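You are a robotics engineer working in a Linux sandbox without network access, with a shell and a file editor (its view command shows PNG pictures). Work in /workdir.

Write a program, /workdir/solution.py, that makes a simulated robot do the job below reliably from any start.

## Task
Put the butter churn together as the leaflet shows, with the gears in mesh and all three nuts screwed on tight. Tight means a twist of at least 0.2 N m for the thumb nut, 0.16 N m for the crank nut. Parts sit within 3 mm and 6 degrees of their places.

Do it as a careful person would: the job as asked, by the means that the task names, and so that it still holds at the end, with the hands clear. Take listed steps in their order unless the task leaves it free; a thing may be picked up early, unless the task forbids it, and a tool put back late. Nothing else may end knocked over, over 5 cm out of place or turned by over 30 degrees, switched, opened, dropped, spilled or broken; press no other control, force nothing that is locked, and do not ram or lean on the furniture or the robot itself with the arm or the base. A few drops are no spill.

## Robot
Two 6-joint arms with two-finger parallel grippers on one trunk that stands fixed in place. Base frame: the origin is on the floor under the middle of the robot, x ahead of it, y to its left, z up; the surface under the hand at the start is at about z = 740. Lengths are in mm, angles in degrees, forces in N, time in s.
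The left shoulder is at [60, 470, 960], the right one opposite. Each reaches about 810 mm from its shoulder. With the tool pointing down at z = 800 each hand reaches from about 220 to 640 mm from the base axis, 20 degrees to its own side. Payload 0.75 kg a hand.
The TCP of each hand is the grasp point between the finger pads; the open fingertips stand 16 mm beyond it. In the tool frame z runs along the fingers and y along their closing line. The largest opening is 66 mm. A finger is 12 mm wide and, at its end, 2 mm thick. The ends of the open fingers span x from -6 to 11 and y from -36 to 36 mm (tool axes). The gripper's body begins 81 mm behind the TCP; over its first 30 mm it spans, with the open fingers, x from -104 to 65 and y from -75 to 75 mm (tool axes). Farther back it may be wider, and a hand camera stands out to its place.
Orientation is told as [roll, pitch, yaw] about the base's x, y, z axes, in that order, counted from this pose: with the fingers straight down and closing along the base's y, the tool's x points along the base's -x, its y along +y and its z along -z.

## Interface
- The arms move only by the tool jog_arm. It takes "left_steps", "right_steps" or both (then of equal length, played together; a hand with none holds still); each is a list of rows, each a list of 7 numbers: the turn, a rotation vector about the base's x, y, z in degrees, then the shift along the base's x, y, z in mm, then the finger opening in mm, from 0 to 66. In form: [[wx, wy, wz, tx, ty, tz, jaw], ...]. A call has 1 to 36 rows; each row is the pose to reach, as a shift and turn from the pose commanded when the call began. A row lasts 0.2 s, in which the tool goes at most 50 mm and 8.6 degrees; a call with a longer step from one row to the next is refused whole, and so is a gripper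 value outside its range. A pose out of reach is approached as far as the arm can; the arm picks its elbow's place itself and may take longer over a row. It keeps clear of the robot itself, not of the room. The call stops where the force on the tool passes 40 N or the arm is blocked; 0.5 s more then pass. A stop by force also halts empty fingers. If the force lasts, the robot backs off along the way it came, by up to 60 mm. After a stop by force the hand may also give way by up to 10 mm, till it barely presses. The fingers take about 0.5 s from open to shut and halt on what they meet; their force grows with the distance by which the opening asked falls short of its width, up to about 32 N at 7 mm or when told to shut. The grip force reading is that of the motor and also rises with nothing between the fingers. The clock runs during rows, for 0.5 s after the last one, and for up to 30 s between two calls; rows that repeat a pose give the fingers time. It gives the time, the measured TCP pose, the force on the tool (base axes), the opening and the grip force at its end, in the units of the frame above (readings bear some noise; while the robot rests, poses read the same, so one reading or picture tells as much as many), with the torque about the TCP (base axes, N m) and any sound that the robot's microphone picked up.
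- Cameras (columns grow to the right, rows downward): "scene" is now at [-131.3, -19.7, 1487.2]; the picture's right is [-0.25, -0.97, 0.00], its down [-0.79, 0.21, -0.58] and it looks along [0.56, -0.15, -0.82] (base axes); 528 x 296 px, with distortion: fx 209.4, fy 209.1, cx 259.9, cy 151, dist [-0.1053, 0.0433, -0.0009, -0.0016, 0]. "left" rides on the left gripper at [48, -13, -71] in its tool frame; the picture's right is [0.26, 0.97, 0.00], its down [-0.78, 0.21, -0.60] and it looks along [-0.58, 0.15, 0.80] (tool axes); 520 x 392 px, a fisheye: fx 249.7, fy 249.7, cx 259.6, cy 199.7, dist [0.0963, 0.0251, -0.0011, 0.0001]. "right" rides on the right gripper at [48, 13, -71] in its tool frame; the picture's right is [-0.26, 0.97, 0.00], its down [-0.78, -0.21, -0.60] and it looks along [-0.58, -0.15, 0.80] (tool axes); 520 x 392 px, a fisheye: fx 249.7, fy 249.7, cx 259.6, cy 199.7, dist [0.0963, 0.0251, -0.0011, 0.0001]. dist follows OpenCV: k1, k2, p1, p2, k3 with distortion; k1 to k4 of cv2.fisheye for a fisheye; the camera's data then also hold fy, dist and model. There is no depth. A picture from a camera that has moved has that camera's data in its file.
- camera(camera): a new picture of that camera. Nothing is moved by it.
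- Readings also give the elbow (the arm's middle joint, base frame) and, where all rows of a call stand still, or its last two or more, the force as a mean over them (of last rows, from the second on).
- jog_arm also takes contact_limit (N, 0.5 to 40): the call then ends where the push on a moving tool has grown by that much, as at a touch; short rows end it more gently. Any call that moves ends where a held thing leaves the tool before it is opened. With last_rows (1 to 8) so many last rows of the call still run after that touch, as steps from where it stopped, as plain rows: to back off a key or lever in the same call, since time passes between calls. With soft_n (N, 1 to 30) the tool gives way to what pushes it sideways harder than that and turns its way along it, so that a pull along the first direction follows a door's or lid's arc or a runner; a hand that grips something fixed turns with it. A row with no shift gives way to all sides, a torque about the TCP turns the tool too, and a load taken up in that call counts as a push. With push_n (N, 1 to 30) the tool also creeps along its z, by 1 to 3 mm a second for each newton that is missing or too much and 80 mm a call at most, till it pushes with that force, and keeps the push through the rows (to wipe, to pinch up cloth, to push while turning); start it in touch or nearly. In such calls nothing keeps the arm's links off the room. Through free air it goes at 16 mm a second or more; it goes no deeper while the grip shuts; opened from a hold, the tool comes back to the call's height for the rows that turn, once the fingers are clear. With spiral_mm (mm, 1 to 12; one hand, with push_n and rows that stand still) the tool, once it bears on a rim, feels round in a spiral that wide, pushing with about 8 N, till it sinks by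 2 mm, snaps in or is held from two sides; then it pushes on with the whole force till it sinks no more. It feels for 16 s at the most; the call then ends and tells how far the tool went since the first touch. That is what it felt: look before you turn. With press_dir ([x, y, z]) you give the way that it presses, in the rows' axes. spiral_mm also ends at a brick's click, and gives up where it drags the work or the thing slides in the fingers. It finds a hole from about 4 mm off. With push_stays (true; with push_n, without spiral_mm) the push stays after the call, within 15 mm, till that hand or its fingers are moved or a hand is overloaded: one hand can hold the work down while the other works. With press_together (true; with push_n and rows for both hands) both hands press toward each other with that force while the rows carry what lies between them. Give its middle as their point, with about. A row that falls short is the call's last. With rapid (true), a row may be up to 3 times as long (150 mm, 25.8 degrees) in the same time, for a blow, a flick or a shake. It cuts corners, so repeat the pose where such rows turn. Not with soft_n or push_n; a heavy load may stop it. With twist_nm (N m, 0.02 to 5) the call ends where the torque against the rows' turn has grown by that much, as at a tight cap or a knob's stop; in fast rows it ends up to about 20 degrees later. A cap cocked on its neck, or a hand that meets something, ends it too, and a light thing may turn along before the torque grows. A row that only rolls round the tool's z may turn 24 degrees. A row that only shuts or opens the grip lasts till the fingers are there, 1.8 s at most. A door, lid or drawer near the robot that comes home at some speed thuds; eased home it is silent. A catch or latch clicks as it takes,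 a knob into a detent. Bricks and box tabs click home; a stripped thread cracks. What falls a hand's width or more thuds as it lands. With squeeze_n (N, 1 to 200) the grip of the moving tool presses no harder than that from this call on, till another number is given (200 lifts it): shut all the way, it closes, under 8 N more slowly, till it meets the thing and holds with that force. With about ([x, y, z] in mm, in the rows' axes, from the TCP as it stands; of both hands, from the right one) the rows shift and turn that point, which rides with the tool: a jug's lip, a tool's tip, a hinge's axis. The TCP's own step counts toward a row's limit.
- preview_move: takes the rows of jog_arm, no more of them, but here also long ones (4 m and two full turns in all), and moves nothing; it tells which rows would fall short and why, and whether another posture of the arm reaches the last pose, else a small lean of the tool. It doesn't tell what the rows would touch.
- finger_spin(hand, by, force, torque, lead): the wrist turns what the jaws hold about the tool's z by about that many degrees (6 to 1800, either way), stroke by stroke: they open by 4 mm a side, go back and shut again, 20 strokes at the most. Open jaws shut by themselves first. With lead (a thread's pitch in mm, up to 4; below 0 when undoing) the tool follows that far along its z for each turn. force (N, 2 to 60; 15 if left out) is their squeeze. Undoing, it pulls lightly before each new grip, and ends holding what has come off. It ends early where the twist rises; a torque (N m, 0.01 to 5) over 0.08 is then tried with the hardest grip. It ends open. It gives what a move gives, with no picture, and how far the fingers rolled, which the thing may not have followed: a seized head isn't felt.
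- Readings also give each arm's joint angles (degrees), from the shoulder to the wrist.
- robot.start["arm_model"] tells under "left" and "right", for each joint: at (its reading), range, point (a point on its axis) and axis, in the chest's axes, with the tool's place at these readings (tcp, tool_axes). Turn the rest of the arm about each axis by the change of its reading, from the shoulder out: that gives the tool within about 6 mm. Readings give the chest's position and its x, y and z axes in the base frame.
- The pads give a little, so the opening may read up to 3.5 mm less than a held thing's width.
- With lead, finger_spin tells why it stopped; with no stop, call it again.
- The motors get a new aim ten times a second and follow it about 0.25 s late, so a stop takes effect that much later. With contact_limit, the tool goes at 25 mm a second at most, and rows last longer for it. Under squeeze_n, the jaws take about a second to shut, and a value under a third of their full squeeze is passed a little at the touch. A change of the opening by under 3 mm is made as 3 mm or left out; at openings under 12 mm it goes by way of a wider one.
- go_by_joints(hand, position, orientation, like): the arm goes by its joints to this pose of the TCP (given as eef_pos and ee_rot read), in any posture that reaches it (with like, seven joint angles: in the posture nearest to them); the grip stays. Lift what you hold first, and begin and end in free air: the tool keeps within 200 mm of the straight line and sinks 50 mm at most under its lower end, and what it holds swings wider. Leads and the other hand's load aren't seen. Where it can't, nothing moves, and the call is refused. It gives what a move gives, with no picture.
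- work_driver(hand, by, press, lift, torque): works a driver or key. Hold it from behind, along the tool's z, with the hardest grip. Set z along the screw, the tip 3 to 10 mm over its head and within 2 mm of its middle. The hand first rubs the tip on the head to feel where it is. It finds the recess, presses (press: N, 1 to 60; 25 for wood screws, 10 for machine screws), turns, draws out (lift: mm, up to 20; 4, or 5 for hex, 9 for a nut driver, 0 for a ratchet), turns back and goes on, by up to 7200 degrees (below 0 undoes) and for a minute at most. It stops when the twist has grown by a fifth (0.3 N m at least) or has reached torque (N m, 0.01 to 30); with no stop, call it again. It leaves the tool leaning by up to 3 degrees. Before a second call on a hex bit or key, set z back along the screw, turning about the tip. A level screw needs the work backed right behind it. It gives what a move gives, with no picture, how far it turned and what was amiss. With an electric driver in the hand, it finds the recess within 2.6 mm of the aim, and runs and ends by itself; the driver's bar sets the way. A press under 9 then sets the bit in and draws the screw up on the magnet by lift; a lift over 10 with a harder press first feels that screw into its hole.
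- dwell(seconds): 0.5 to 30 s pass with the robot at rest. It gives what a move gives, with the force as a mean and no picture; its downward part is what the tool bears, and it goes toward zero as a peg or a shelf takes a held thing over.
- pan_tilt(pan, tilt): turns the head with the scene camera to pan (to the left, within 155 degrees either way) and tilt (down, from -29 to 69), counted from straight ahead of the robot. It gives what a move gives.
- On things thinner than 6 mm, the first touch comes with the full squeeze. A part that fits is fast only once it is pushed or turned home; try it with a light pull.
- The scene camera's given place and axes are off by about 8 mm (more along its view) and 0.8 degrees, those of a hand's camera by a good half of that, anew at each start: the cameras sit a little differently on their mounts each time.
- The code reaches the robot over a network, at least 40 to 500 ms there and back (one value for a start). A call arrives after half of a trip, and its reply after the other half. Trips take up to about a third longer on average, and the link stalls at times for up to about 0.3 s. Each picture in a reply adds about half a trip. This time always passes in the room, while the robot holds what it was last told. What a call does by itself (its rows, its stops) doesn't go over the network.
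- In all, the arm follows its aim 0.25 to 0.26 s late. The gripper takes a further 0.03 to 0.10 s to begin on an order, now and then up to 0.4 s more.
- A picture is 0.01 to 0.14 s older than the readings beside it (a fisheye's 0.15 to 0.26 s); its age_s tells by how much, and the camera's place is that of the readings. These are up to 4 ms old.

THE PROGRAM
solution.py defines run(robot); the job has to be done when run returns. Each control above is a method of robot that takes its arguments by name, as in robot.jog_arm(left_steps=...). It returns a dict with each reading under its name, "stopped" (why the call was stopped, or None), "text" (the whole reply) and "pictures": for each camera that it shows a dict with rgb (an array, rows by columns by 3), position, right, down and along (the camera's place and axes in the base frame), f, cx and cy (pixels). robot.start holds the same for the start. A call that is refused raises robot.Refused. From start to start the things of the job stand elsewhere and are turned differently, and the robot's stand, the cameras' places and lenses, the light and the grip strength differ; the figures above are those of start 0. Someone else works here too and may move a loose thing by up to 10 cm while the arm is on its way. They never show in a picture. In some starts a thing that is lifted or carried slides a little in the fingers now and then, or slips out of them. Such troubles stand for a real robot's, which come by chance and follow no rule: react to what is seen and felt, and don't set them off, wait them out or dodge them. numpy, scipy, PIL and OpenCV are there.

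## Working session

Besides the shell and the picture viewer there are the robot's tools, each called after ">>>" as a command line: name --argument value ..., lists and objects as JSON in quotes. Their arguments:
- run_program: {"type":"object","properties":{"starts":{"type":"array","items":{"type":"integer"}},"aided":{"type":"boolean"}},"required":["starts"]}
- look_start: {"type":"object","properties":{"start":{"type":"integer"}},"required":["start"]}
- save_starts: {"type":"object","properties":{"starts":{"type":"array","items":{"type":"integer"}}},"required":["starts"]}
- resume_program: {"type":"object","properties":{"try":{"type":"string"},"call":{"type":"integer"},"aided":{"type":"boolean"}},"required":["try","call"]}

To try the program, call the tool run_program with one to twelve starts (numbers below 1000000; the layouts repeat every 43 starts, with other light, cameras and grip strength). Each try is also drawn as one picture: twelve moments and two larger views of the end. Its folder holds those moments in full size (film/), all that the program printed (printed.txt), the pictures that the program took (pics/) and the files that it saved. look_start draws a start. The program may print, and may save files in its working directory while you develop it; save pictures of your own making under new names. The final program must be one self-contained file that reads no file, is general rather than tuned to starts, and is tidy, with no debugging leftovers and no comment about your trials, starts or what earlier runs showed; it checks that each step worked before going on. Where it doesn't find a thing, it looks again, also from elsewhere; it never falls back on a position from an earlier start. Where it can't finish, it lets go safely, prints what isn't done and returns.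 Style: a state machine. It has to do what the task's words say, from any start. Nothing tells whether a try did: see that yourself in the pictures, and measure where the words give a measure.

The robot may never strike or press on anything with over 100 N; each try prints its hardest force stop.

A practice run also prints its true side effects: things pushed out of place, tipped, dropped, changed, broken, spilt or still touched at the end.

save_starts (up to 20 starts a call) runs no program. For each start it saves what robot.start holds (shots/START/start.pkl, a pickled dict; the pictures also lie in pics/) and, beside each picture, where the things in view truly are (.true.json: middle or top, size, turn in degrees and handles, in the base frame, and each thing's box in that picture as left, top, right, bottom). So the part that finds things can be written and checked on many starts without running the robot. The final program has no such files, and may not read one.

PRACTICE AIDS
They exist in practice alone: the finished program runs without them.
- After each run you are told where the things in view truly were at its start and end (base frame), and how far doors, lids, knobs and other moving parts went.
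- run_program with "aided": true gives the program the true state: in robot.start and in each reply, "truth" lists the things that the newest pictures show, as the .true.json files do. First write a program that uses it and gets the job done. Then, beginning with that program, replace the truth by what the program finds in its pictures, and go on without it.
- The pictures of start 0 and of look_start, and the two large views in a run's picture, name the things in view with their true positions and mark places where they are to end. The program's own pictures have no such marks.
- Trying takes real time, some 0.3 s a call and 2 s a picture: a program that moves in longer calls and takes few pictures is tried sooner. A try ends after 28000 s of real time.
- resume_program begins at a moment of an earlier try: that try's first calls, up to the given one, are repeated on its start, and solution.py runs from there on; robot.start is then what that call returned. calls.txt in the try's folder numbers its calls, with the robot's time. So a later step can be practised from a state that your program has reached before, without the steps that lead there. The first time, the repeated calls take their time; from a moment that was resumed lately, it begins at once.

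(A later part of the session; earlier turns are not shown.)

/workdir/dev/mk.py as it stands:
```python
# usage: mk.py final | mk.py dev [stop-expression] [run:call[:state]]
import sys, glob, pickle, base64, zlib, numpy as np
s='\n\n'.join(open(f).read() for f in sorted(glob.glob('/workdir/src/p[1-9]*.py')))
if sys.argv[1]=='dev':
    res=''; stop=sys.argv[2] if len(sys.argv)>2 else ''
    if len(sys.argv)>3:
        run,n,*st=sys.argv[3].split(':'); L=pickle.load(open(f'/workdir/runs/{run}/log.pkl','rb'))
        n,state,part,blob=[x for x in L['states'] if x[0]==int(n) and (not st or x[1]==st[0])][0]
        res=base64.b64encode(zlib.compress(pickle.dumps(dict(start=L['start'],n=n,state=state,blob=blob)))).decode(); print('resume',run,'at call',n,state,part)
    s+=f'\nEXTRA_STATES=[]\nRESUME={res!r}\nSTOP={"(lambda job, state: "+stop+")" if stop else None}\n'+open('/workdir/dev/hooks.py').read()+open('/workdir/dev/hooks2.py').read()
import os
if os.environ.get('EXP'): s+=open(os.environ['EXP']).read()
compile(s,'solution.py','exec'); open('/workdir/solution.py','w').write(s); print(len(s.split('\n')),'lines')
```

>>> resume_program --try "046_start70" --call 573 --aided true

```text
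start 70: the program ran to its end; ended at 1072 s after 24 calls; force stops 0; side effects: none; picture: runs/057_start70/film.png
truly, at the start (base frame, mm): churn frame middle [523.0, -10.0, 814.0], turned -90.0 degrees; churn jar middle [591.0, 151.0, 796.0], turned -90.0 degrees; churn paddle middle [549.0, 390.0, 817.0], turned -77.0 degrees; churn lid middle [589.0, 284.0, 759.0], turned -90.0 degrees; churn bridge middle [570.0, -218.0, 768.0], turned -78.0 degrees; small gear middle [517.0, -160.0, 754.0], turned -78.0 degrees; large gear middle [440.0, -193.0, 760.0], turned -78.0 degrees; crank middle [247.0, -266.0, 757.0], turned -72.0 degrees; thumb nut middle [612.0, -341.0, 753.0], turned -78.0 degrees; thumb nut middle [570.0, -353.0, 753.0], turned -75.0 degrees; crank nut middle [504.0, -374.0, 755.0], turned -55.0 degrees; enamel tray middle [518.0, -260.0, 747.0], turned -78.0 degrees
truly, at the end (base frame, mm): churn frame middle [286.0, -46.0, 814.0], turned -96.0 degrees; churn jar middle [286.0, -47.0, 802.0], turned -128.0 degrees; churn paddle middle [286.0, -47.0, 829.0], turned -134.0 degrees; churn lid middle [286.0, -47.0, 859.0], turned -133.0 degrees; churn bridge middle [276.0, -45.0, 895.0], turned -96.0 degrees; small gear middle [286.0, -47.0, 890.0], turned -134.0 degrees; large gear middle [244.0, -42.0, 895.0], turned -71.0 degrees; crank middle [247.0, -40.0, 919.0], turned 19.0 degrees; thumb nut middle [314.0, 15.0, 888.0], turned 163.0 degrees; thumb nut middle [301.0, -112.0, 888.0], turned 172.0 degrees; crank nut middle [504.0, -374.0, 755.0], turned -55.0 degrees; enamel tray middle [589.0, 270.0, 750.0], turned -90.0 degrees; coffee jug middle [627.0, 650.0, 975.0], turned 0.0 degrees; enamel tray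 middle [518.0, -260.0, 747.0], turned -78.0 degrees
truly, parts that move: radio tuning knob turns from 0 (shut) to 270 (open) degrees: 0 at the start, 0 to 0 on the way, 0 at the end; radio volume knob turns from 0 (shut) to 270 (open) degrees: 0 at the start, 0 to 0 on the way, 0 at the end
 calls 597 cpu 7 MB 118
```

```bash
cd /workdir/dev; cut -c1-170 ../runs/057_start70/out.txt; echo; sed -n '/== 565 pick/,/inspect crank/p' ../runs/044_start27/out.txt | cut -c1-170 | head -12
```

```text
== 573 pick crank t=1030.7 real=0
  grasp right crank at [ 253. -263.  740.] cost 5.6 lean 0 tip 0.7 open 46 world 0 j [-2. 28. 87.] room 29.0 stretch 283
  575 see crank 0.70/388/1.60 by [-1.3 -0.3 -0.1 -0.2  0.  -0.4] err [ 6.   1.8 -0.1] 0.1
  577 see crank 0.62/379/1.43 by [-0.2 -0.2  1.4 -0.3  0.2  0.1] err [5.8 2.  1.3] 0.2
  581 clasp crank 29.1 (28.9) force 24.2
  583 see crank* 0.77/294/1.61 by [-0.2 -0.1  0.3 -0.3  0.3  0.3] err [5.  2.3 1. ] 0.3
  583 see crank* 0.77/294/1.61 by [-0.2 -0.1  0.3 -0.3  0.3  0.3] err [5.  2.3 1. ] 0.3
== 583 put_on crank t=1047.8 real=10
  seat (-43.0,-0.3,161.7 yaw 25.8 tilt 0.0) held [ -3.4   0.1 -16.7  -0.3   0.8 -30.5]
  586 see crank* 0.64/305/1.43 by [-0.1  0.1 -0.1  0.9  0.4  0.5] err [5.8 1.2 2.3] 0.2
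  586 see crank* 0.66/306/1.45 by [ 0.4  0.2 -0.7  1.4 -0.1  0.8] err [6.1 1.4 1.7] 0.4
  586 see large gear 0.74/363/1.68 by [ 0.1 -0.2  2.5  0.1 -0.1 -0.3] err [7.  0.9 2.2] -0.4
  588 see crank* 0.61/309/1.36 by [-0.1  0.1 -0.2  1.1  0.6  0.6] err [5.9 1.  2.6] 0.8
  588 see large gear 0.74/354/1.68 by [ 0.1  0.2  2.6  0.  -0.1  0.1] err [7.  1.1 2.3] -0.3
  591 see crank* 0.62/307/1.39 by [-0.1  0.1 -0.   0.8  0.7  0.6] err [6.3 0.9 3.3] 0.6
  591 see large gear 0.75/323/1.67 by [-0.5  0.1  2.7 -0.  -0.   0.2] err [6.5 1.1 2.4] -0.1
  592 dip [  0.1  -0.8 -13.2] gap [-0.8 -1.  -1.   1.9 -0.6  0.2] F [-4. -8. -0.] []
  593 dip [-0. -0. -5.] gap [-1.1 -1.7 -0.7  1.6 -0.6  0.3] F [-1. -3.  8.] []
== 596 inspect crank t=1071.4 real=25
  597 see large gear 0.74/502/1.66 by [ 1.3 -0.   2.7 -0.3  0.1 -1. ] err [6.7 1.5 2.4] -0.0
  597 see crank 0.70/373/1.63 by [-2.3 -2.1  1.  -1.8  0.9 -0.7] err [6.5 0.4 3.4] -1.0
== 597 aim crank nut t=1071.4 real=26

== 565 pick crank t=947.4 real=1024
  grasp right crank at [ 253. -262.  740.] cost 1.2 lean 0 tip 0.7 open 46 world 0 j [ -2.  29. -31.] room 23.9 stretch 286
  567 see crank 0.72/354/1.56 by [-0.9 -1.1 -0.3  0.2 -0.   0.4] err [ 5.9  1.3 -0.3] 0.3
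  569 see crank 0.66/352/1.41 by [-0.1 -0.5  1.2  0.1 -0.1 -0.4] err [5.5 1.3 0.9] -0.1
  578 settle 8 UNSETTLED [-0.8 -1.1 -1.6  0.7 -0.2 -0.6]
  580 clasp crank 28.9 (28.9) force 21.1
  582 see crank* 0.71/293/1.50 by [-0.2 -0.   0.3  1.1 -0.8 -0.3] err [5.6 1.7 2.2] -0.8
  582 see crank* 0.70/293/1.49 by [-0.2 -0.   0.3  1.1 -0.8 -0.3] err [5.6 1.7 2.2] -0.8
== 582 put_on crank t=968.3 real=1038
  seat (-42.4,0.3,161.7 yaw -64.7 tilt 0.0) held [  -4.     0.1  -18.2    0.2   -2.  -150.9]
  586 see crank* 0.68/292/1.49 by [-0.2  0.1 -0.4 -0.3  0.6  0.3] err [5.4 1.4 2.3] -0.1 tilt 2
  586 see large gear 0.75/546/1.67 by [ 0.8 -0.2  1.7  0.1 -0.1 -0.2] err [6.1 1.4 1.4] 0.4
```

```bash
cd /workdir/dev; echo "
TRUNK_FRONT = 180.0" > x_tf.py; EXP=x_tf.py python3 mk.py dev "state=='aim' and job.part.name=='crank nut'" 046_start70:573:pick
```

```text
resume 046_start70 at call 573 pick crank
2380 lines
```

>>> resume_program --try "046_start70" --call 573 --aided true

```text
start 70: the program ran to its end; ended at 1077 s after 28 calls; force stops 0; side effects: none; picture: runs/058_start70/film.png
truly, at the start (base frame, mm): churn frame middle [523.0, -10.0, 814.0], turned -90.0 degrees; churn jar middle [591.0, 151.0, 796.0], turned -90.0 degrees; churn paddle middle [549.0, 390.0, 817.0], turned -77.0 degrees; churn lid middle [589.0, 284.0, 759.0], turned -90.0 degrees; churn bridge middle [570.0, -218.0, 768.0], turned -78.0 degrees; small gear middle [517.0, -160.0, 754.0], turned -78.0 degrees; large gear middle [440.0, -193.0, 760.0], turned -78.0 degrees; crank middle [247.0, -266.0, 757.0], turned -72.0 degrees; thumb nut middle [612.0, -341.0, 753.0], turned -78.0 degrees; thumb nut middle [570.0, -353.0, 753.0], turned -75.0 degrees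; crank nut middle [504.0, -374.0, 755.0], turned -55.0 degrees; enamel tray middle [518.0, -260.0, 747.0], turned -78.0 degrees
truly, at the end (base frame, mm): churn frame middle [286.0, -46.0, 814.0], turned -96.0 degrees; churn jar middle [286.0, -47.0, 802.0], turned -128.0 degrees; churn paddle middle [286.0, -47.0, 829.0], turned -134.0 degrees; churn lid middle [286.0, -47.0, 859.0], turned -133.0 degrees; churn bridge middle [276.0, -45.0, 895.0], turned -96.0 degrees; small gear middle [286.0, -47.0, 890.0], turned -134.0 degrees; large gear middle [244.0, -41.0, 895.0], turned -70.0 degrees; crank middle [241.0, -42.0, 919.0], turned -160.0 degrees; thumb nut middle [314.0, 15.0, 888.0], turned 163.0 degrees; thumb nut middle [301.0, -112.0, 888.0], turned 172.0 degrees; crank nut middle [504.0, -374.0, 755.0], turned -55.0 degrees; enamel tray middle [589.0, 270.0, 750.0], turned -90.0 degrees; coffee jug middle [627.0, 650.0, 975.0], turned 0.0 degrees; enamel tray middle [518.0, -260.0, 747.0], turned -78.0 degrees
 calls 601 cpu 7 MB 118
```

```bash
cd /workdir/dev; cut -c1-170 ../runs/058_start70/out.txt
```

```text
== 573 pick crank t=1030.7 real=0
  grasp right crank at [ 253. -263.  740.] cost 7.0 lean 18 tip 0.7 open 46 world 18 j [  30.   36. -133.] room 25.3 stretch 292
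  575 see crank 0.59/372/1.43 by [-0.7 -0.8  0.4 -0.1 -0.1 -0.2] err [5.7 1.1 0.4] 0.3
  577 see crank 0.57/368/1.31 by [-0.5 -0.   0.8 -0.2  0.   0.2] err [5.5 1.5 1.2] 0.5
  582 clasp crank 28.8 (28.9) force 24.2
  584 see crank* 0.61/292/1.47 by [ 0.2 -0.2  0.9 -1.   0.   0.3] err [5.3 1.7 2.1] -0.3
  584 see crank* 0.61/292/1.46 by [ 0.2 -0.2  1.  -1.2  0.   0.3] err [5.3 1.7 2.1] -0.3
== 584 put_on crank t=1050.2 real=10
  seat (-43.0,-0.3,161.7 yaw -154.2 tilt 0.0) held [ -5.8   0.3 -16.8  23.5   4.7 148.2]
  587 see crank* 0.68/295/1.47 by [-0.1 -0.1 -0.6  0.6  0.1 -0. ] err [6.7 1.2 2.7] 0.2
  587 see large gear 0.71/468/1.49 by [ 0.2  0.4  2.3  0.1 -0.1  0. ] err [6.8 1.4 2. ] -0.1
  589 see crank* 0.68/295/1.49 by [-0.1 -0.1 -0.5  0.2  0.1 -0.1] err [6.3 1.3 3.3] -0.5
  589 see large gear 0.72/480/1.51 by [-0.1  0.   2.1  0.1 -0.2 -0. ] err [6.7 1.4 1.8] -0.1
  594 see crank* 0.69/291/1.57 by [ 0.  -0.1 -0.5  0.4 -0.   0.1] err [5.8 1.2 3.4] -0.1
  594 see large gear 0.70/412/1.54 by [-0.1  0.1  2.3 -0.  -0.2  0.1] err [6.6 1.5 2. ] -0.0
  595 dip [  1.    0.2 -12. ] gap [-1.  -2.5 -6.1  0.3 -0.7 -0.2] F [-2. -5.  9.] []
  596 see crank* 0.67/289/1.53 by [ 0.2 -0.1 -0.3  0.8 -1.1 -0. ] err [5.6 0.8 4.3] -0.0 tilt 2
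  596 see large gear 0.73/402/1.58 by [ 1.   0.4  2.4  0.  -0.1  0.3] err [6.4 1.2 2.1] 0.2
  597 peck [-0.  -1.3 -0. ] gap [ 0.6 -0.5 -1.2  1.7 -1.8  0.3] F [-1. -4.  4.] []
== 600 inspect crank t=1076.8 real=27
  601 see large gear 0.73/560/1.47 by [ 0.5 -0.2  2.1 -0.2 -0.1 -0. ] err [6.9 1.2 1.8] 0.2
  601 see crank 0.60/352/1.43 by [ 1.4  1.4  1.5  0.4  0.1 -0.4] err [6.6 0.8 3.3] -0.5
== 601 aim crank nut t=1076.8 real=28
```

```bash
cd /workdir; cat src/p1_geo.py src/p2_parts.py
```

```text
import functools
import itertools
from collections import Counter, namedtuple

import cv2
import numpy as np
from scipy.ndimage import maximum_filter1d
from scipy.spatial.transform import Rotation

UP = np.array([0.0, 0.0, 1.0])
DOWN = np.diag([-1.0, 1.0, -1.0])


# ---------------------------------------------------------------- poses

def turn(vector):
    """Rotation matrix of a rotation vector in degrees."""
    return cv2.Rodrigues(np.radians(np.asarray(vector, float)))[0]


def turn_of(matrix):
    return Rotation.from_matrix(matrix).as_rotvec(degrees=True)


def pose(place=(0, 0, 0), axes=None):
    T = np.eye(4)
    T[:3, 3] = place
    if axes is not None:
        T[:3, :3] = axes
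    return T


def upright(x, y, z, yaw=0.0):
    return pose((x, y, z), turn((0, 0, yaw)))


def nudge(step):
    """Small pose from three shifts and three turns."""
    return pose(step[:3], turn(step[3:]))


def step_of(T):
    return np.r_[T[:3, 3], turn_of(T[:3, :3])]


def inv(T):
    return pose(-T[:3, :3].T @ T[:3, 3], T[:3, :3].T)


def apply(T, points):
    return np.asarray(points, float) @ T[:3, :3].T + T[:3, 3]


def carry_over(T):
    """Matrix that restates a small step, given in the axes of T, in the outer axes."""
    R = T[:3, :3]
    return np.block([[R, np.radians(np.cross(T[:3, 3], R.T).T)], [np.zeros((3, 3)), R]])


def spread(*deviations, about=(0, 0, 0)):
    """Covariance of a step, from its deviations in shift and in turn about a point."""
    lever = carry_over(pose(about))
    return lever @ np.diag(np.square(np.array(deviations, float))) @ lever.T


def shifted(T, shift):
    return pose(T[:3, 3] + np.asarray(shift, float), T[:3, :3])


def raised(T, height):
    return shifted(T, height * UP)


def backed(T, distance):
    return T @ pose((0, 0, -distance))


def between(A, B, share):
    swing = turn_of(B[:3, :3] @ A[:3, :3].T)
    return pose(A[:3, 3] + share * (B - A)[:3, 3], turn(share * swing) @ A[:3, :3])


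def apart(A, B):
    """Level distance between two poses."""
    return norm((A - B)[:2, 3])


def unit(v):
    return v / np.linalg.norm(v, axis=-1, keepdims=True)


def norm(v):
    return float(np.linalg.norm(v))


def wrap(angle, period=360.0):
    return (angle + period / 2) % period - period / 2


def yaw_of(T):
    return float(np.degrees(np.arctan2(T[1, 0] - T[0, 1], T[0, 0] + T[1, 1])))


def tilt_of(T):
    return float(np.degrees(np.arccos(np.clip(T[2, 2], -1, 1))))


def bearing(v):
    return float(np.degrees(np.arctan2(v[1], v[0])))


# ---------------------------------------------------------------- shapes

class Solid:
    """Convex body between a lower and an upper outline, perhaps with a hole."""

    def __init__(self, low, high, circle=None, hole=None, tag='', smooth=False):
        self.low, self.high, self.circle = np.asarray(low, float), np.asarray(high, float), circle
        self.hole, self.tag, self.smooth = hole, tag, smooth or circle is not None
        along = np.roll(self.low, -1, 0) - self.low
        sides = unit(np.cross(along, self.high - self.low))
        self.normals = np.vstack([sides, UP, -UP])
        self.offsets = np.r_[(sides * self.low).sum(1), self.high[0, 2], -self.low[0, 2]]

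    def distance(self, points):
        """Roughly how far each point lies outside the body."""
        if self.circle is None:
            outside = (points @ self.normals.T - self.offsets).max(1)
        else:
            x, y, r0, r1 = self.circle
            z0, z1, z = self.low[0, 2], self.high[0, 2], points[:, 2]
            wall = np.hypot(points[:, 0] - x, points[:, 1] - y) - np.interp(z, (z0, z1), (r0, r1))
            outside = np.maximum(wall, np.maximum(z0 - z, z - z1))
        return outside if self.hole is None else np.maximum(outside, -self.hole.distance(points))

    def skin(self, spacing):
        """Points all over the body's sides."""
        levels = np.linspace(0, 1, int(np.ceil((self.high - self.low)[0, 2] / spacing)) + 1)
        rings = [self.low + level * (self.high - self.low) for level in levels]
        if self.circle is not None:
            return np.vstack([ring[::3] for ring in rings])
        return np.vstack([np.linspace(p, q, int(norm(q - p) / spacing) + 1, endpoint=False)
                          for ring in rings for p, q in zip(ring, np.roll(ring, -1, 0))])

    def span(self, points, rays, margin):
        """The stretch of each ray that lies in the body, shrunk by the margin."""
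        rate = rays @ self.normals.T
        rate[np.abs(rate) < 1e-9] = 1e-9
        t = (self.offsets - margin - points @ self.normals.T) / rate
        return np.maximum(np.where(rate < 0, t, -1e9).max(1), 0), np.where(rate > 0, t, 1e9).min(1)

    def hides(self, points, rays, lengths, margin):
        a, b = self.span(points, rays, margin)
        b = np.minimum(b, lengths)
        depth = b - a
        if self.hole is not None:
            c, d = self.hole.span(points, rays, -margin - 0.1)
            depth = depth - np.maximum(np.minimum(b, d) - np.maximum(a, c), 0)
        return depth > 0.01

    def rim(self, upper, spacing):
        """Points along one outline, with their directions."""
        ring = self.high if upper else self.low
        if self.circle is not None:
            x, y, r = self.circle[0], self.circle[1], self.circle[3 if upper else 2]
            a = np.linspace(0, 2 * np.pi, max(16, int(2 * np.pi * r / spacing + 0.37)), endpoint=False)
            return (np.c_[x + r * np.cos(a), y + r * np.sin(a), np.full(len(a), ring[0, 2])],
                    np.c_[-np.sin(a), np.cos(a), 0 * a])
        parts = [segment(p, q, spacing) for p, q in zip(ring, np.roll(ring, -1, 0))]
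        return np.vstack([p for p, _ in parts]), np.vstack([d for _, d in parts])

    def flanks(self, eye, spacing):
        """Points on the upright edges, or on the contour of a round body."""
        if self.circle is not None:
            x, y, r0, r1 = self.circle
            z0, z1 = self.low[0, 2], self.high[0, 2]
            d = np.hypot(eye[0] - x, eye[1] - y)
            c = (r0 + (r1 - r0) * (eye[2] - z0) / (z1 - z0)) / max(d, 1e-6)
            pairs = []
            for sign in (1, -1) if abs(c) < 1 else ():
                a = np.arctan2(eye[1] - y, eye[0] - x) + sign * np.arccos(c)
                pairs.append([np.array([x + r * np.cos(a), y + r * np.sin(a), z]) for r, z in ((r0, z0), (r1, z1))])
        else:
            facing = self.normals[:-2] @ eye > self.offsets[:-2]
            keep = facing != np.roll(facing, 1) if self.smooth else facing | np.roll(facing, 1)
            pairs = list(zip(self.low[keep], self.high[keep]))
        parts = [segment(p, q, spacing) for p, q in pairs]
        empty = [np.zeros((0, 3))]
        return np.vstack([p for p, _ in parts] + empty), np.vstack([d for _, d in parts] + empty)


def segment(p, q, spacing):
    count = max(1, int(norm(q - p) / spacing + 0.37))
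    t = (np.arange(count)[:, None] + 0.5) / count
    return p + t * (q - p), np.tile(unit(q - p), (count, 1))


def cylinder(r, z0, z1, at=(0, 0), top=None, **more):
    top = r if top is None else top
    a = np.linspace(0, 2 * np.pi, 24 if r < 20 else 64, endpoint=False)
    low, high = (np.c_[at[0] + k * np.cos(a), at[1] + k * np.sin(a), np.full(len(a), z)] for k, z in ((r, z0), (top, z1)))
    return Solid(low, high, circle=(at[0], at[1], r, top), **more)


def prism(outline, z0, z1, top=None, **more):
    top = outline if top is None else top
    return Solid(np.c_[outline, np.full(len(outline), z0)], np.c_[top, np.full(len(outline), z1)], **more)


def square(side):
    return side / 2 * np.array([[1.0, 1], [-1, 1], [-1, -1], [1, -1]])


def bar(p, q, width):
    p, q = np.asarray(p, float), np.asarray(q, float)
    side = unit(np.array([p[1] - q[1], q[0] - p[0]])) * width / 2
    return np.array([p - side, q - side, q + side, p + side])


def rounded(length, width, radius):
    a = np.linspace(0, np.pi / 2, 7)
    return np.vstack([(square(2)[k] * (length / 2 - radius, width / 2 - radius))
                      + radius * np.c_[np.cos(a + k * np.pi / 2), np.sin(a + k * np.pi / 2)] for k in range(4)])


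def tooth(angle, root, tip, root_width, tip_width):
    outline = np.array([[root, -root_width / 2], [tip, -tip_width / 2], [tip, tip_width / 2], [root, root_width / 2]])
    return outline @ turn((0, 0, angle))[:2, :2].T


class Shape:
    """A union of solids and its edges. Faint edges don't show in pictures; bare solids lack the thing's colour."""

    def __init__(self, solids, spacing=1.5, clear=False, faint=(), bare=(), lines=()):
        self.solids, self.spacing, self.clear, self.faint, self.bare = solids, spacing, clear, faint, bare
        points, directions, tags = [], [], []
        for solid in solids:
            for body, name in ((solid, solid.tag), (solid.hole, solid.tag + ' hole')):
                for upper in (True, False) if body is not None else ():
                    p, d = body.rim(upper, spacing * (2 if np.ptp(body.low[:, 0]) > 80 else 1))
                    out = np.cross(d, UP)
                    filled = sum(self.distance(p + a * out + b * UP) < 0 for a in (0.12, -0.12) for b in (0.12, -0.12))
                    crease = filled % 2 == 1
                    points.append(p[crease])
                    directions.append(d[crease])
                    tags += [name + (' top' if upper else ' foot')] * int(crease.sum())
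        for radius, height in lines:
            p, d = cylinder(radius, 0, height).rim(True, 2 * spacing)
            points.append(p)
            directions.append(d)
            tags += ['line'] * len(p)
        self.points, self.directions, self.tags = np.vstack(points), np.vstack(directions), np.array(tags)
        radii = np.hypot(*self.points[:, :2].T)
        self.radius, self.height = radii.max(), self.points[:, 2].max()
        self.waist = self.points[radii > 0.99 * self.radius, 2].mean()
        self.heart = self.points[self.painted(self.tags)].mean(0)

    def painted(self, tags):
        return np.array([tag.split()[0] not in self.bare for tag in tags], bool)

    def distance(self, points):
        return np.min([solid.distance(points) for solid in self.solids], 0)

    def skin(self, spacing):
        return np.vstack([solid.skin(spacing) for solid in self.solids])

    def hides(self, points, eye, margin=0.15):
        hidden = np.zeros(len(points), bool)
        if not self.clear:
            lengths = np.linalg.norm(eye - points, axis=1)
            rays = (eye - points) / lengths[:, None]
            for solid in self.solids:
                hidden |= solid.hides(points, rays, lengths, margin)
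        return hidden

    def edges(self, eye):
        flanks = [solid.flanks(eye, self.spacing) for solid in self.solids]
        tags = [solid.tag + ' side' for solid, (p, _) in zip(self.solids, flanks) for _ in p]
        tags = np.r_[self.tags, np.array(tags, str)]
        keep = ~np.isin(tags, self.faint)
        return (np.vstack([self.points] + [p for p, _ in flanks])[keep],
                np.vstack([self.directions] + [d for _, d in flanks])[keep], tags[keep])
# ---------------------------------------------------------------- the churn's parts
# Each part has its origin under its bore. The frame's front faces its -x.

TABLE = 740.0
TRAY_FLOOR = 6.0
PLATE = 10.2
POST = np.array([22.1, 64.3])
POST_TOP, STUD_TOP = 133.0, 148.5
BRIDGE = 7.7
PIN = np.array([-42.7, 0.0])
PIN_TOP = 43.9


def frame_shape():
    solids = [prism(rounded(139.7, 176, 20.3) + (0.66, 0), 0, PLATE, smooth=True, tag='plate'),
              cylinder(55, PLATE, 15.6, hole=cylinder(51.1, PLATE, 15.6), tag='ring')]
    for side in (1, -1):
        solids += [cylinder(6.2, PLATE, POST_TOP, POST * (1, side), tag='post'),
                   cylinder(3.9, POST_TOP, STUD_TOP, POST * (1, side), tag='stud')]
    return Shape(solids, 2.0, faint=('ring foot', 'ring hole foot', 'post foot'), bare=('stud',))


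def jar_shape():
    return Shape([cylinder(50, 0.5, 100, tag='wall')], 2.5, clear=True, lines=[(50.3, height) for height in (30, 50, 70)])


def paddle_shape():
    solids = [cylinder(4.85, 0, 119.7, tag='shaft'), prism(square(7), 119.7, 140.3, tag='square'),
              cylinder(7.75, 16.8, 75, tag='wood')]
    for low, high in ((18.4, 41.9), (48.8, 70.3)):
        solids += [prism(bar(-end, end, 3.5), low, high, tag='blade') for end in 33.75 * np.eye(2)]
    return Shape(solids, bare=('shaft', 'square'))


def paddle_end_shape():
    return Shape([prism(square(7), 139.7, 140.3, tag='end')], 0.4)


def stud_end_shape():
    return Shape([cylinder(3.1, 7.5, 7.8, tag='end')], 0.4, faint=('end foot', 'end side'))


def lid_shape():
    return Shape([cylinder(52, 8.6, 11.7, tag='disc'),
                  cylinder(11.9, 11.7, 28.2, hole=cylinder(5.45, 11.7, 28.2), tag='hub')])


def bridge_shape():
    solids = [cylinder(13.1, 0, BRIDGE, hole=cylinder(7.5, 0, BRIDGE), tag='hub'),
              cylinder(10.8, 0, BRIDGE, PIN, tag='boss'), prism(bar((-8, 0), PIN, 17.7), 0, BRIDGE, tag='arm'),
              cylinder(4.0, BRIDGE, 37.2, PIN, tag='pin'), cylinder(3.3, 37.2, PIN_TOP, PIN, tag='thread')]
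    for eye in (POST, POST * (1, -1)):
        solids += [cylinder(11.9, 0, BRIDGE, eye, hole=cylinder(5.5, 0, BRIDGE, eye), tag='eye'),
                   prism(bar(8 * unit(eye), eye - 6 * unit(eye), 15.3), 0, BRIDGE, tag='arm')]
    return Shape(solids, bare=('pin', 'thread'))


def thumb_nut_shape():
    return Shape([cylinder(14.2, 5.4, 14.9, hole=cylinder(4.05, 5.4, 14.9), tag='knurl'),
                  cylinder(7.9, 0, 5.4, hole=cylinder(4.05, 0, 5.4), tag='collar')], 1.0)


def small_gear_shape():
    solids = [cylinder(9.64, 0, 16.8, hole=prism(square(7.2), 0, 16.8), tag='hub')]
    return Shape(solids + [prism(tooth(30 * k, 9.3, 13.85, 2.9, 0.6), 0, 8.9, tag='tooth') for k in range(12)], 1.0)


def large_gear_shape():
    solids = [cylinder(27.95, 0, 8.5, tag='disc'), cylinder(12, 8.5, 20.7, tag='hub'),
              prism(square(14.1), 20.7, 26.4, hole=prism(square(8.8), 20.7, 26.4), tag='square'),
              prism(square(14.1), 26.4, 27.4, top=square(11), hole=prism(square(8.8), 26.4, 27.4), tag='bevel')]
    return Shape(solids + [prism(tooth(6 + 12 * k, 27.75, 31.9, 3.0, 0.6), 0, 8.5, tag='tooth') for k in range(30)])


def crank_shape():
    knob, weight = (46.1, 0), (-35.1, 0)
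    return Shape([cylinder(15, 0, 5.5, hole=prism(square(14.9), 0, 5.5), tag='eye'),
                  prism(bar((9, 0), knob, 12.4), 0, 5.5, tag='arm'), prism(bar((-9, 0), weight, 12.4), 0, 5.5, tag='arm'),
                  cylinder(8.7, 5.5, 31.6, knob, top=9.2, tag='knob'), cylinder(13.8, 0, 11.6, weight, tag='weight'),
                  cylinder(13.8, 11.6, 13.6, weight, top=12.4, tag='cap')], bare=('eye', 'arm', 'weight', 'cap'))


def crank_nut_shape():
    return Shape([cylinder(13.1, 5, 14.3, tag='knurl'), cylinder(13.1, 14.3, 16.5, top=9, tag='dome'),
                  cylinder(8.4, 0, 5, hole=cylinder(3.4, 0, 5), tag='collar')], 1.0)


def tray_shape(length, width, height):
    """A tray's rim."""
    hollow = prism(rounded(length - 8, width - 8, 14), -50, height + 50, smooth=True)
    return Shape([prism(rounded(length, width, 18), 0, height, hole=hollow, smooth=True, tag='rim')], 3.0,
                 faint=('rim foot', 'rim side'))


@functools.lru_cache(None)
def finger_shape(opening):
    """Both fingers in the tool's axes."""
    solids = []
    for side in (1, -1):
        def section(x0, x1, inner, outer):
            y0, y1 = sorted((side * (opening / 2 + inner), side * (opening / 2 + outer)))
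            return np.array([[x1, y1], [x0, y1], [x0, y0], [x1, y0]])
        middle = section(-21.1, 19.1, 5.42, 25.75)
        solids += [prism(middle, -38, 16.2, top=section(-1.44, 8.48, 0.05, 1.76), smooth=True, tag='wedge'),
                   prism(section(-27.35, 26, 7.2, 34), -55, -38, top=middle, smooth=True, tag='root'),
                   prism(section(-36, 0, 6, 34), -81, -55, top=section(-27.35, 0, 7.2, 34), smooth=True, tag='root')]
    return Shape(solids, 1.0, faint=('wedge foot', 'root foot', 'root top', 'root side'))


@functools.lru_cache(None)
def hand_skin(opening):
    """Points all over the hand in the tool's axes, and the gap that each should keep from other things."""
    body = np.array([[65.0, 75], [-104, 75], [-104, -75], [65, -75]])
    points = np.vstack([finger_shape(opening).skin(7), cylinder(17, -81, -60, (48, 0)).skin(15),
                        cylinder(45, -230, -111).skin(25)] + [prism(k * body, -111, -81).skin(20) for k in (1, 0.75, 0.5)])
    return points, np.clip(1.5 + 0.12 * (16 - points[:, 2]), 1.5, 11)


def green(r, g, b):
    return ((g - np.maximum(r, b)) / (g + 10) - 0.04) / 0.1


def red(r, g, b):
    return ((r - np.maximum(g, b)) / (r + 10) - 0.25) / 0.2


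def brass(r, g, b):
    return ((np.minimum(r, g) - b) / (g + 10) - 0.2) / 0.2


def wood(r, g, b):
    return ((r - b) / (r + 10) - 0.15) / 0.15


def white(r, g, b):
    return (r / (b + 10) - 0.76) / 0.12


def grey(r, g, b):
    return np.minimum(1.6 - green(r, g, b), (np.minimum(r, b) - 35) / 25)


def black(r, g, b):
    most, least = np.maximum(np.maximum(r, g), b), np.minimum(np.minimum(r, g), b)
    return np.minimum((140 - most) / 50, (0.4 - (most - least) / (most + 20)) / 0.15)


def stack(*steps):
    """A plain stand-in for a round part, from the radius and top of each step."""
    feet = [0] + [top for _, top in steps]
    return Shape([cylinder(radius, foot, top, tag='step') for (radius, top), foot in zip(steps, feet)])


def askew(T):
    return 6 < tilt_of(T) <= 160


def fallen(T):
    return tilt_of(T) > 42


def headlong(T):
    return tilt_of(T) > 160


class Thing:
    """Something on the table, how to tell it in a picture, and what is known of its place.

    least is the share of its edges that a picture must match where it is expected, and telling the score
    that it needs elsewhere; yaws are those to try in a search; twins are turns after which it looks nearly
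    the same; rests are the tilts at which it can lie once it has toppled. Besides its pose it has a 'local' one in the frame
    while it is on the churn, and a 'held' one in the tool while it is carried.
    """

    def __init__(self, name, shape, colour, least, telling, yaws=(0,), rough=None, twins=(), rests=()):
        self.name, self.shape, self.colour, self.least, self.telling = name, shape, colour, least, telling
        self.yaws, self.rough, self.twins, self.rests = yaws, rough or shape, twins, rests
        self.round, self.squat = len(yaws) == 1 and not twins, 180 in rests
        self.pose, self.sure, self.misses = None, False, []
        self.local, self.held, self.place = None, None, np.zeros(3)

    def ground(self, T):
        """The point under its widest part, level with its lowest."""
        return np.r_[apply(T, (0, 0, self.shape.waist))[:2], apply(T, self.shape.points)[:, 2].min()]

    def lying(self, tilt, yaw):
        """Its pose when it has toppled onto the origin."""
        T = upright(0, 0, 0, yaw) @ pose(axes=turn((0, tilt, 0))) @ upright(0, 0, 0, 45)
        return shifted(T, -self.ground(T))

    def swapped(self, T):
        """The pose with the ends swapped that looks most like this one."""
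        U = pose(axes=turn(180 * (UP if abs(T[2, 2]) < 0.8 else T[:3, 1]))) @ T
        return shifted(U, self.ground(T) - self.ground(U))

    def missed_at(self, T):
        """The tool's poses in the grasps that failed while it seemed to lie like this."""
        return [tool for U, tool in self.misses if apart(T, U) < 20 and fallen(T) == fallen(U)]


# The fingertips close 'at' this place, 'tip' mm high where the part is 'top' mm high, and then read 'width'.
# 'yaws' is None where any will do; 'pinch' is the point of the tool that meets the part; 'high' is the tips' height beside a rim.
Grip = namedtuple('Grip', 'at tip top opening width lean yaws pinch high', defaults=(0, None, (3, 0, 9), None))
# A part meets what it goes 'on' at 'entry' mm above its place, and fits every 'period' degrees.
# The hand steers by the 'guide'. A part with a 'door' comes in from that side instead of from above.
Seat = namedtuple('Seat', 'entry on guide period door', defaults=('frame', 'frame', None, None))
# A nut runs down in about 'turn' degrees, and is then tightened to 'twist'; 'needed' is the least that will do.
Thread = namedtuple('Thread', 'turn twist needed')
PITCH = 1.25


class Part(Thing):
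    """A thing that goes to a place in the frame, with the hand that puts it there."""

    def __init__(self, *looks, side, grip, place, seat, thread=None, **more):
        super().__init__(*looks, **more)
        self.side, self.grip, self.place, self.seat, self.thread = side, grip, np.array(place, float), seat, thread
        self.grasped, self.score, self.turned, self.done = None, 0.0, 0.0, False
        self.skin = self.rough.skin(12)

    @property
    def leeway(self):
        """How far it can still slide down in the fingers."""
        pinched = apply(inv(self.grasped), self.grip.pinch)[2]
        return max(self.grip.top - pinched + 7, 1.0)

    @property
    def still_to_go(self):
        """How far a nut has yet to go down its thread."""
        return PITCH * max(self.thread.turn - self.turned, 0) / 360

    @property
    def best_grip(self):
        """The grip for the way that it lies: a squat part that has toppled is taken by its widest step."""
        if not (self.squat and fallen(self.pose)):
            return self.grip
        return self.grip._replace(tip=self.shape.waist - 5.5, top=0, opening=44, width=2 * self.shape.radius - 2, high=None)

    def could_hang(self, held):
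        """Whether it can have slid to this pose in the tool without falling out."""
        slide = apply(inv(held), self.grip.pinch) - apply(inv(self.grasped), self.grip.pinch)
        return norm(slide[:2]) < 7 and -7 < slide[2] < self.leeway + 2


def churn_parts():
    """The parts in the leaflet's order."""
    top, on_axis = POST_TOP + BRIDGE, (0, 0, 9)
    crank_yaws = [side + skew for side in (0, 180) for skew in (0, 15, -15, 30, -30)]
    thumb_nuts = [
        Part(name, thumb_nut_shape(), brass, 0.55, 1.9, rough=stack((14.2, 14.9)), rests=(90, 180),
             side='right', grip=Grip((0, 0), 4.5, 15, 44, 26.5, pinch=on_axis, high=10),
             place=(POST[0], side * POST[1], top), seat=Seat(7.4, 'bridge', 'bridge'), thread=Thread(2035, 0.3, 0.2))
        for name, side in (('first thumb nut', -1), ('second thumb nut', 1))]
    return [
        Part('jar', jar_shape(), None, 0.42, 0.95,
             side='left', grip=Grip((0, -48.6), 71, 100, 26, 4.0, 20),
             place=(0, 0, 11.5), seat=Seat(5.0, door=(100, 0, 40))),
        Part('paddle', paddle_shape(), wood, 0.42, 1.15, range(0, 90, 15), rests=(90, 105),
             side='left', grip=Grip((0, 0), 103, 141, 36, 8.6, 20, high=111),
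             place=(0, 0, 18), seat=Seat(10.0, 'jar')),
        Part('lid', lid_shape(), None, 0.55, 1.25,
             side='left', grip=Grip((0, 0), 15, 27, 44, 22.6, 10),
             place=(0, 0, 106), seat=Seat(51.0, 'paddle')),
        Part('bridge', bridge_shape(), green, 0.5, 1.4, range(0, 360, 10),
             side='right', grip=Grip((-24, 0), 0.6, 8, 36, 17.5, 10, (0, 180)),
             place=(0, 0, POST_TOP), seat=Seat(15.5, period=360)),
        *thumb_nuts,
        Part('small gear', small_gear_shape(), brass, 0.45, 0.82, rough=stack((12.5, 8.9), (9.6, 16.8)), twins=(30, 60),
             rests=(90, 118, 180), side='right', grip=Grip((0, 0), 11.3, 17, 36, 17.9),
             place=(0, 0, top), seat=Seat(18.3, 'paddle', 'bridge', 90)),
        Part('large gear', large_gear_shape(), red, 0.42, 0.85, rough=stack((30.5, 8.5), (12, 20.7), (8, 27.4)),
             twins=range(12, 180, 12), side='right', grip=Grip((0, 0), 11.8, 21, 40, 23.4),
             place=(*PIN, top), seat=Seat(36.2, 'bridge', 'bridge', 12)),
        Part('crank', crank_shape(), wood, 0.4, 1.15, range(0, 360, 10),
             side='right', grip=Grip((0, 0), 0.7, 6, 46, 28.9, 0, crank_yaws),
             place=(*PIN, top + 21), seat=Seat(6.7, 'large gear', 'large gear', 90)),
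        Part('crank nut', crank_nut_shape(), black, 0.55, 2.0, rests=(90, 47, 180),
             side='right', grip=Grip((0, 0), 7.5, 15, 40, 24.7, pinch=on_axis, high=10),
             place=(*PIN, POST_TOP + 37.2), seat=Seat(6.9, 'large gear', 'large gear'), thread=Thread(1920, 0.26, 0.16))]
```

```bash
cd /workdir; cat src/p3_sight.py; cd dev; python3 mk.py final; awk '{print length}' ../solution.py | sort -n | awk '{a[NR]=$1; if($1>120)n++; if($1>130)m++} END{print a[NR], n, m}'; python3 -m pyflakes ../solution.py 2>&1 | head; python3 -m pycodestyle --version 2>&1 | head -1
```

```text
# ---------------------------------------------------------------- pictures

class Picture:
    """One camera picture with its lens."""

    def __init__(self, data):
        self.rgb = np.ascontiguousarray(data['rgb'])
        self.image = cv2.GaussianBlur(self.rgb.astype(np.float32), (0, 0), 0.6)
        self.focal = np.array([data['f'], data.get('fy', data['f'])], float)
        self.centre = np.array([data['cx'], data['cy']], float)
        self.dist = np.asarray(data['dist'], float)
        self.fisheye = data['model'] == 'fisheye'
        axes = np.array([data['right'], data['down'], data['along']], float).T
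        self.told = pose(data['position'], Rotation.from_matrix(axes).as_matrix())
        self.size = np.array(self.rgb.shape[1::-1])
        self.free = np.ones(self.rgb.shape[:2], np.uint8)
        self.maps = {}

    def project(self, points):
        """Pixels of points given in the camera's axes."""
        x, y, z = np.moveaxis(np.asarray(points, float), -1, 0)
        k = self.dist
        if self.fisheye:
            r = np.hypot(x, y) + 1e-12
            t = np.minimum(np.arctan2(r, z), 1.6)
            t2 = t * t
            scale = t * (1 + t2 * (k[0] + t2 * (k[1] + t2 * (k[2] + t2 * k[3])))) / r
            flat = np.stack([x * scale, y * scale], -1)
        else:
            x, y = x / np.maximum(z, 1e-3), y / np.maximum(z, 1e-3)
            r2 = x * x + y * y
            scale = 1 + r2 * (k[0] + r2 * (k[1] + r2 * k[4]))
            flat = np.stack([x * scale + 2 * k[2] * x * y + k[3] * (r2 + 2 * x * x),
                             y * scale + k[2] * (r2 + 2 * y * y) + 2 * k[3] * x * y], -1)
        return flat * self.focal + self.centre

    def rays(self, pixels):
        flat = ((np.asarray(pixels, float) - self.centre) / self.focal).reshape(-1, 1, 2)
        undo = cv2.fisheye.undistortPoints if self.fisheye else cv2.undistortPoints
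        flat = undo(flat, np.eye(3), self.dist).reshape(-1, 2)
        return unit(np.c_[flat, np.ones(len(flat))])

    def shows(self, pixels, border=3):
        inside = ((pixels > border) & (pixels < self.size - 1 - border)).all(-1)
        spots = np.clip(np.round(pixels).astype(int), 0, self.size - 1)
        return inside & (self.free[spots[..., 1], spots[..., 0]] > 0)

    def sample(self, pixels, image=None):
        image = self.image if image is None else image
        if not pixels.size:
            return np.zeros(pixels.shape[:-1] + image.shape[2:])
        grid = pixels.astype(np.float32).reshape(len(pixels), -1, 2)
        values = cv2.remap(image, grid[..., 0], grid[..., 1], cv2.INTER_LINEAR, borderMode=cv2.BORDER_REPLICATE)
        return values.reshape(pixels.shape[:-1] + image.shape[2:])

    def normals(self, points, directions):
        pixels = self.project(points)
        along = self.project(points + 0.05 * directions) - pixels
        along /= np.linalg.norm(along, axis=-1, keepdims=True) + 1e-12
        return pixels, np.stack([-along[..., 1], along[..., 0]], -1)

    def edge_table(self, pixels, normals, reach, lines):
        """For each half pixel across each point: the offset and strength of the likeliest edge near there."""
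        offsets = np.arange(-reach - 1.0, reach + 1.01, 0.5, dtype=np.float32)
        along = np.c_[normals[:, 1], -normals[:, 0]]
        line = pixels[:, None] + offsets[None, :, None] * normals[:, None]
        before, middle, after = (self.sample(line + k * along[:, None]) for k in (-0.8, 0, 0.8))
        profile = (before + middle + after) / 3
        slope = np.linalg.norm(profile[:, 2:] - profile[:, :-2], axis=-1)
        if lines.any():
            grey = profile[lines].mean(-1)
            slope[lines] = 3 * (cv2.GaussianBlur(grey, (15, 1), 4) - cv2.GaussianBlur(grey, (5, 1), 1))[:, 1:-1]
        askew = np.linalg.norm(after - before, axis=-1)[:, 2:-2] / 1.6
        left, top, right = slope[:, :-2], slope[:, 1:-1], slope[:, 2:]
        offsets = offsets[2:-2]
        strength = ((top >= left) & (top > right) & (top > 2.5)) * top ** 3 / (top ** 2 + 2 * askew ** 2 + 1e-6)
        exact = offsets + 0.25 * np.clip((left - right) / np.minimum(left - 2 * top + right, -1e-6), -1, 1)
        nearness = 1 / (1 + (offsets[:, None] - offsets) ** 2)
        best = ((strength / (strength + 8))[:, None, :] * nearness).argmax(2)
        return np.take_along_axis(exact, best, 1), np.take_along_axis(strength, best, 1)

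    def grain(self, blur):
        """Map of the edges' directions, as the cosine and sine of twice their normal's angle."""
        if blur not in self.maps:
            smooth = cv2.GaussianBlur(self.image, (0, 0), 0.7)
            gx, gy = cv2.Sobel(smooth, -1, 1, 0) / 8, cv2.Sobel(smooth, -1, 0, 1) / 8
            xx, xy, yy = (gx * gx).sum(2), (gx * gy).sum(2), (gy * gy).sum(2)
            field = np.dstack([xx - yy, 2 * xy]) * (self.free / (xx + yy + 16))[..., None]
            self.maps[blur] = cv2.GaussianBlur(field, (0, 0), blur)
        return self.maps[blur]

    def tint(self, colour, blur):
        """Map from 0 to 1 of how well each pixel has the colour."""
        if (colour, blur) not in self.maps:
            match = np.clip(colour(*np.moveaxis(self.image, -1, 0)), 0, 1)
            self.maps[colour, blur] = cv2.GaussianBlur(match, (0, 0), blur)
        return self.maps[colour, blur]

    def mask(self, shape, T, margin=2):
        """Marks what a near shape covers, and so many pixels around it."""
        covered = np.zeros_like(self.free)
        for solid in shape.solids:
            corners = np.vstack([solid.low, solid.high])[::1 + len(solid.low) // 32]
            points = np.vstack([a + np.linspace(0, 1, 7)[:, None] * (corners - a)[:, None] for a in corners])
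            pixels = np.clip(self.project(apply(T, points.reshape(-1, 3))), -2000, 2000)
            cv2.fillConvexPoly(covered, cv2.convexHull(np.round(pixels).astype(np.int32)), 1)
        self.free &= 1 - cv2.dilate(covered, np.ones((2 * margin + 1,) * 2, np.uint8))
        self.maps = {}


# ---------------------------------------------------------------- fitting shapes to pictures
# Poses are in the camera's axes here; a doubt is the covariance of a step in the shape's own axes.

PROBE = 0.01
PROBES = [nudge(step) for step in PROBE * np.eye(6)]


def outline(picture, shape, T, screens=(), whole=False):
    """The shape's edge points that should show, with their directions and tags."""
    eye = inv(T)[:3, 3]
    points, directions, tags = shape.edges(eye)
    keep = np.ones(len(points), bool) if whole else picture.shows(picture.project(apply(T, points)))
    keep[keep] = ~shape.hides(points[keep], eye)
    for other, U in screens:
        keep[keep] = ~other.hides(apply(inv(U) @ T, points[keep]), inv(U)[:3, 3])
    return points[keep], directions[keep], tags[keep]


def contour_sides(shape, T, points, directions):
    """For each edge point: 1 or -1 where the shape fills only that side of it, else 0."""
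    eye = inv(T)[:3, 3]
    across = unit(np.cross(points - eye, directions))
    filled = [shape.hides(eye + 4 * (points + side * across - eye), eye, 0) for side in (0.7, -0.7)]
    return filled[0].astype(int) - filled[1]


def sketch(picture, shape, T, screens, count):
    """A sample of the shape's edge points, with their directions and the sides on which its colour lies."""
    points, directions, tags = outline(picture, shape, T, screens, whole=True)
    chosen = np.random.default_rng(0).permutation(len(points))[:count]
    points, directions = points[chosen], directions[chosen]
    return points, directions, contour_sides(shape, T, points, directions) * shape.painted(tags[chosen])


def likeness(picture, pixels, normals, sides, colour, blur):
    """For each point: how well the picture shows an edge there, with the colour on its filled side."""
    field = picture.sample(pixels, picture.grain(blur))
    nx, ny = normals[..., 0], normals[..., 1]
    match = (field[..., 0] * (nx * nx - ny * ny) + field[..., 1] * 2 * nx * ny) * np.sqrt(blur)
    if colour:
        tint, gap = picture.tint(colour, blur), (1 + blur) * normals
        ahead, behind = picture.sample(pixels + gap, tint), picture.sample(pixels - gap, tint)
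        match = match + 1.5 * sides * (ahead - behind) + 0.15 * (sides == 0) * (ahead + behind)
    return match * picture.shows(pixels)


def hunt(picture, shape, colour, T, doubt, screens=(), tries=150):
    """The pose within the doubt at which the shape's edges and colour match best."""
    random = np.random.default_rng(0)
    values, axes = np.linalg.eigh(doubt)
    scale = axes * np.sqrt(values)
    middle, width, merit = np.zeros(6), np.eye(6), 0.0
    for round_ in range(12):
        if round_ % 4 == 0:
            points, directions, sides = sketch(picture, shape, T @ nudge(scale @ middle), screens, 160)
            if len(points) < 8:
                return T, 0.0
        draws = middle + random.standard_normal((tries, 6)) @ width.T
        draws[0] = middle
        steps = draws @ scale.T
        turns = T[:3, :3] @ Rotation.from_rotvec(steps[:, 3:], degrees=True).as_matrix()
        placed = points @ turns.transpose(0, 2, 1) + apply(T, steps[:, :3])[:, None]
        pixels, normals = picture.normals(placed, directions @ turns.transpose(0, 2, 1))
        scatter = np.sqrt(np.mean(((pixels - pixels[0]) * normals).sum(-1) ** 2))
        blur = min((1, 2, 4, 8), key=lambda b: abs(np.log(b * 3 / (scatter + 0.1))))
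        merits = likeness(picture, pixels, normals, sides, colour, blur).mean(1) - 0.003 * (draws ** 2).sum(1)
        elite = draws[np.argsort(-merits)[:max(10, tries // 12)]]
        width = np.linalg.cholesky(0.45 * width @ width.T + 0.55 * np.cov(elite.T))
        middle, merit = elite.mean(0), float(merits.max())
    return T @ nudge(scale @ middle), merit


def sweep(picture, shape, colour, spots, lies, count=5):
    """The likeliest poses of a shape in the base frame, among these poses moved onto these spots."""
    view, best = inv(picture.camera), np.full((len(spots), 2), -1.0)
    cells = np.unique(spots[:, :2] // 120, axis=0, return_inverse=True)[1].ravel()
    for cell, (index, lie) in itertools.product(np.unique(cells), enumerate(lies)):
        members = np.flatnonzero(cells == cell)
        if colour and shape.radius < 100:
            hearts = picture.project(apply(view, apply(lie, shape.heart) + spots[members]))
            members = members[picture.sample(hearts[None], picture.tint(colour, 4))[0] > 0.1]
        if not len(members):
            continue
        middle = spots[members].mean(0)
        T = view @ shifted(lie, middle)
        points, directions, sides = sketch(picture, shape, T, (), 90)
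        placed = apply(T, points)
        normals = picture.normals(placed, directions @ T[:3, :3].T)[1]
        pixels = picture.project(placed + ((spots[members] - middle) @ view[:3, :3].T)[:, None])
        merits = likeness(picture, pixels, normals, sides, colour, 2).sum(1) / max(len(points), 1)
        better = merits > best[members, 0]
        best[members[better]] = np.c_[merits, np.full(len(merits), index)][better]
    found = []
    while len(found) < count and len(best) and best[:, 0].max() > 0.25:
        k = best[:, 0].argmax()
        found.append((best[k, 0], shifted(lies[int(best[k, 1])], spots[k])))
        best[np.linalg.norm(spots - spots[k], axis=1) < 10 + shape.radius / 3, 0] = -1
    return found


class Fit:
    """A shape drawn onto a picture's edges, from a start that is near the truth."""

    def __init__(self, picture, shape, start, expected, doubt, screens=(), contour=False):
        self.expected, self.belief = expected, np.linalg.inv(doubt)
        self.pose, self.support, self.count, self.merit, self.weights = start, 0.0, 0, 0.0, np.zeros((6, 6))
        self.random = np.random.default_rng(0)
        for limit, stages in ((300, ((12, 3.0), (8, 1.5))), (900, ((4, 0), (4, 0)))):
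            self.points, self.directions, self.tags = outline(picture, shape, self.pose, screens)
            if contour and len(self.points):
                self.keep(contour_sides(shape, self.pose, self.points, self.directions) != 0)
            if len(self.points) < 12:
                return
            self.keep(self.random.permutation(len(self.points))[:limit])
            for reach, scatter in stages:
                self.draw(picture, reach, scatter)
        self.count = len(self.points)
        self.matched = (self.strength > 5) & (np.abs(self.offsets) < 0.9)
        self.support = float(self.matched.mean())

    def keep(self, chosen):
        self.points, self.directions, self.tags = self.points[chosen], self.directions[chosen], self.tags[chosen]

    def draw(self, picture, reach, scatter):
        """Lets many poses, scattered by so many pixels, sink onto the edges, and takes the best."""
        T, count = self.pose, len(self.points)
        self.pixels, normals = picture.normals(apply(T, self.points), self.directions @ T[:3, :3].T)
        moved = picture.project(np.array([apply(T @ step, self.points) for step in PROBES]))
        slopes = ((moved - self.pixels) * normals).sum(-1) / PROBE
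        squares = (slopes[:, None] * slopes).reshape(36, count).T
        places, strengths = picture.edge_table(self.pixels, normals, reach, self.tags == 'line')
        astray, share = step_of(inv(T) @ self.expected), min(1, 80 / count)
        soft = np.linalg.cholesky(np.linalg.inv(6 * slopes @ slopes.T / count + self.belief * scatter ** 2 + 1e-9 * np.eye(6)))
        steps = np.zeros((1, 6))
        for width in (scatter, scatter / 2) if scatter else (0,):
            if width:
                steps = np.vstack([steps, np.resize(steps, (60, 6)) + width * self.random.standard_normal((60, 6)) @ soft.T])
            for kernel in np.geomspace(max(width * 0.7, 1), 0.8, 9):
                shifts = steps @ slopes
                cells = np.arange(count), np.clip(np.round(2 * (shifts + reach)).astype(int), 0, places.shape[1] - 1)
                offsets, strength = places[cells] - shifts, strengths[cells]
                clear = share * strength / (strength + 8)
                merits = (clear * np.exp(-offsets ** 2)).sum(1) - 0.15 * ((astray - steps) @ self.belief * (astray - steps)).sum(1)
                weight = 4 * clear / (1 + (offsets / kernel) ** 2) ** 2
                weights = (weight @ squares).reshape(-1, 6, 6)
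                pull = (weight * offsets) @ slopes.T + (astray - steps) @ self.belief
                steps = steps + 1.5 * np.linalg.solve(weights + self.belief, pull[..., None])[..., 0]
            order = np.argsort(-merits)
            steps = steps[order[:5]]
        self.pose, self.merit, self.weights = T @ nudge(steps[0]), float(merits[order[0]]), weights[order[0]]
        self.offsets, self.strength = offsets[order[0]], strength[order[0]]
2209 lines
136 60 12
python3.13: No module named pyflakes
python3.13: No module named pycodestyle
```

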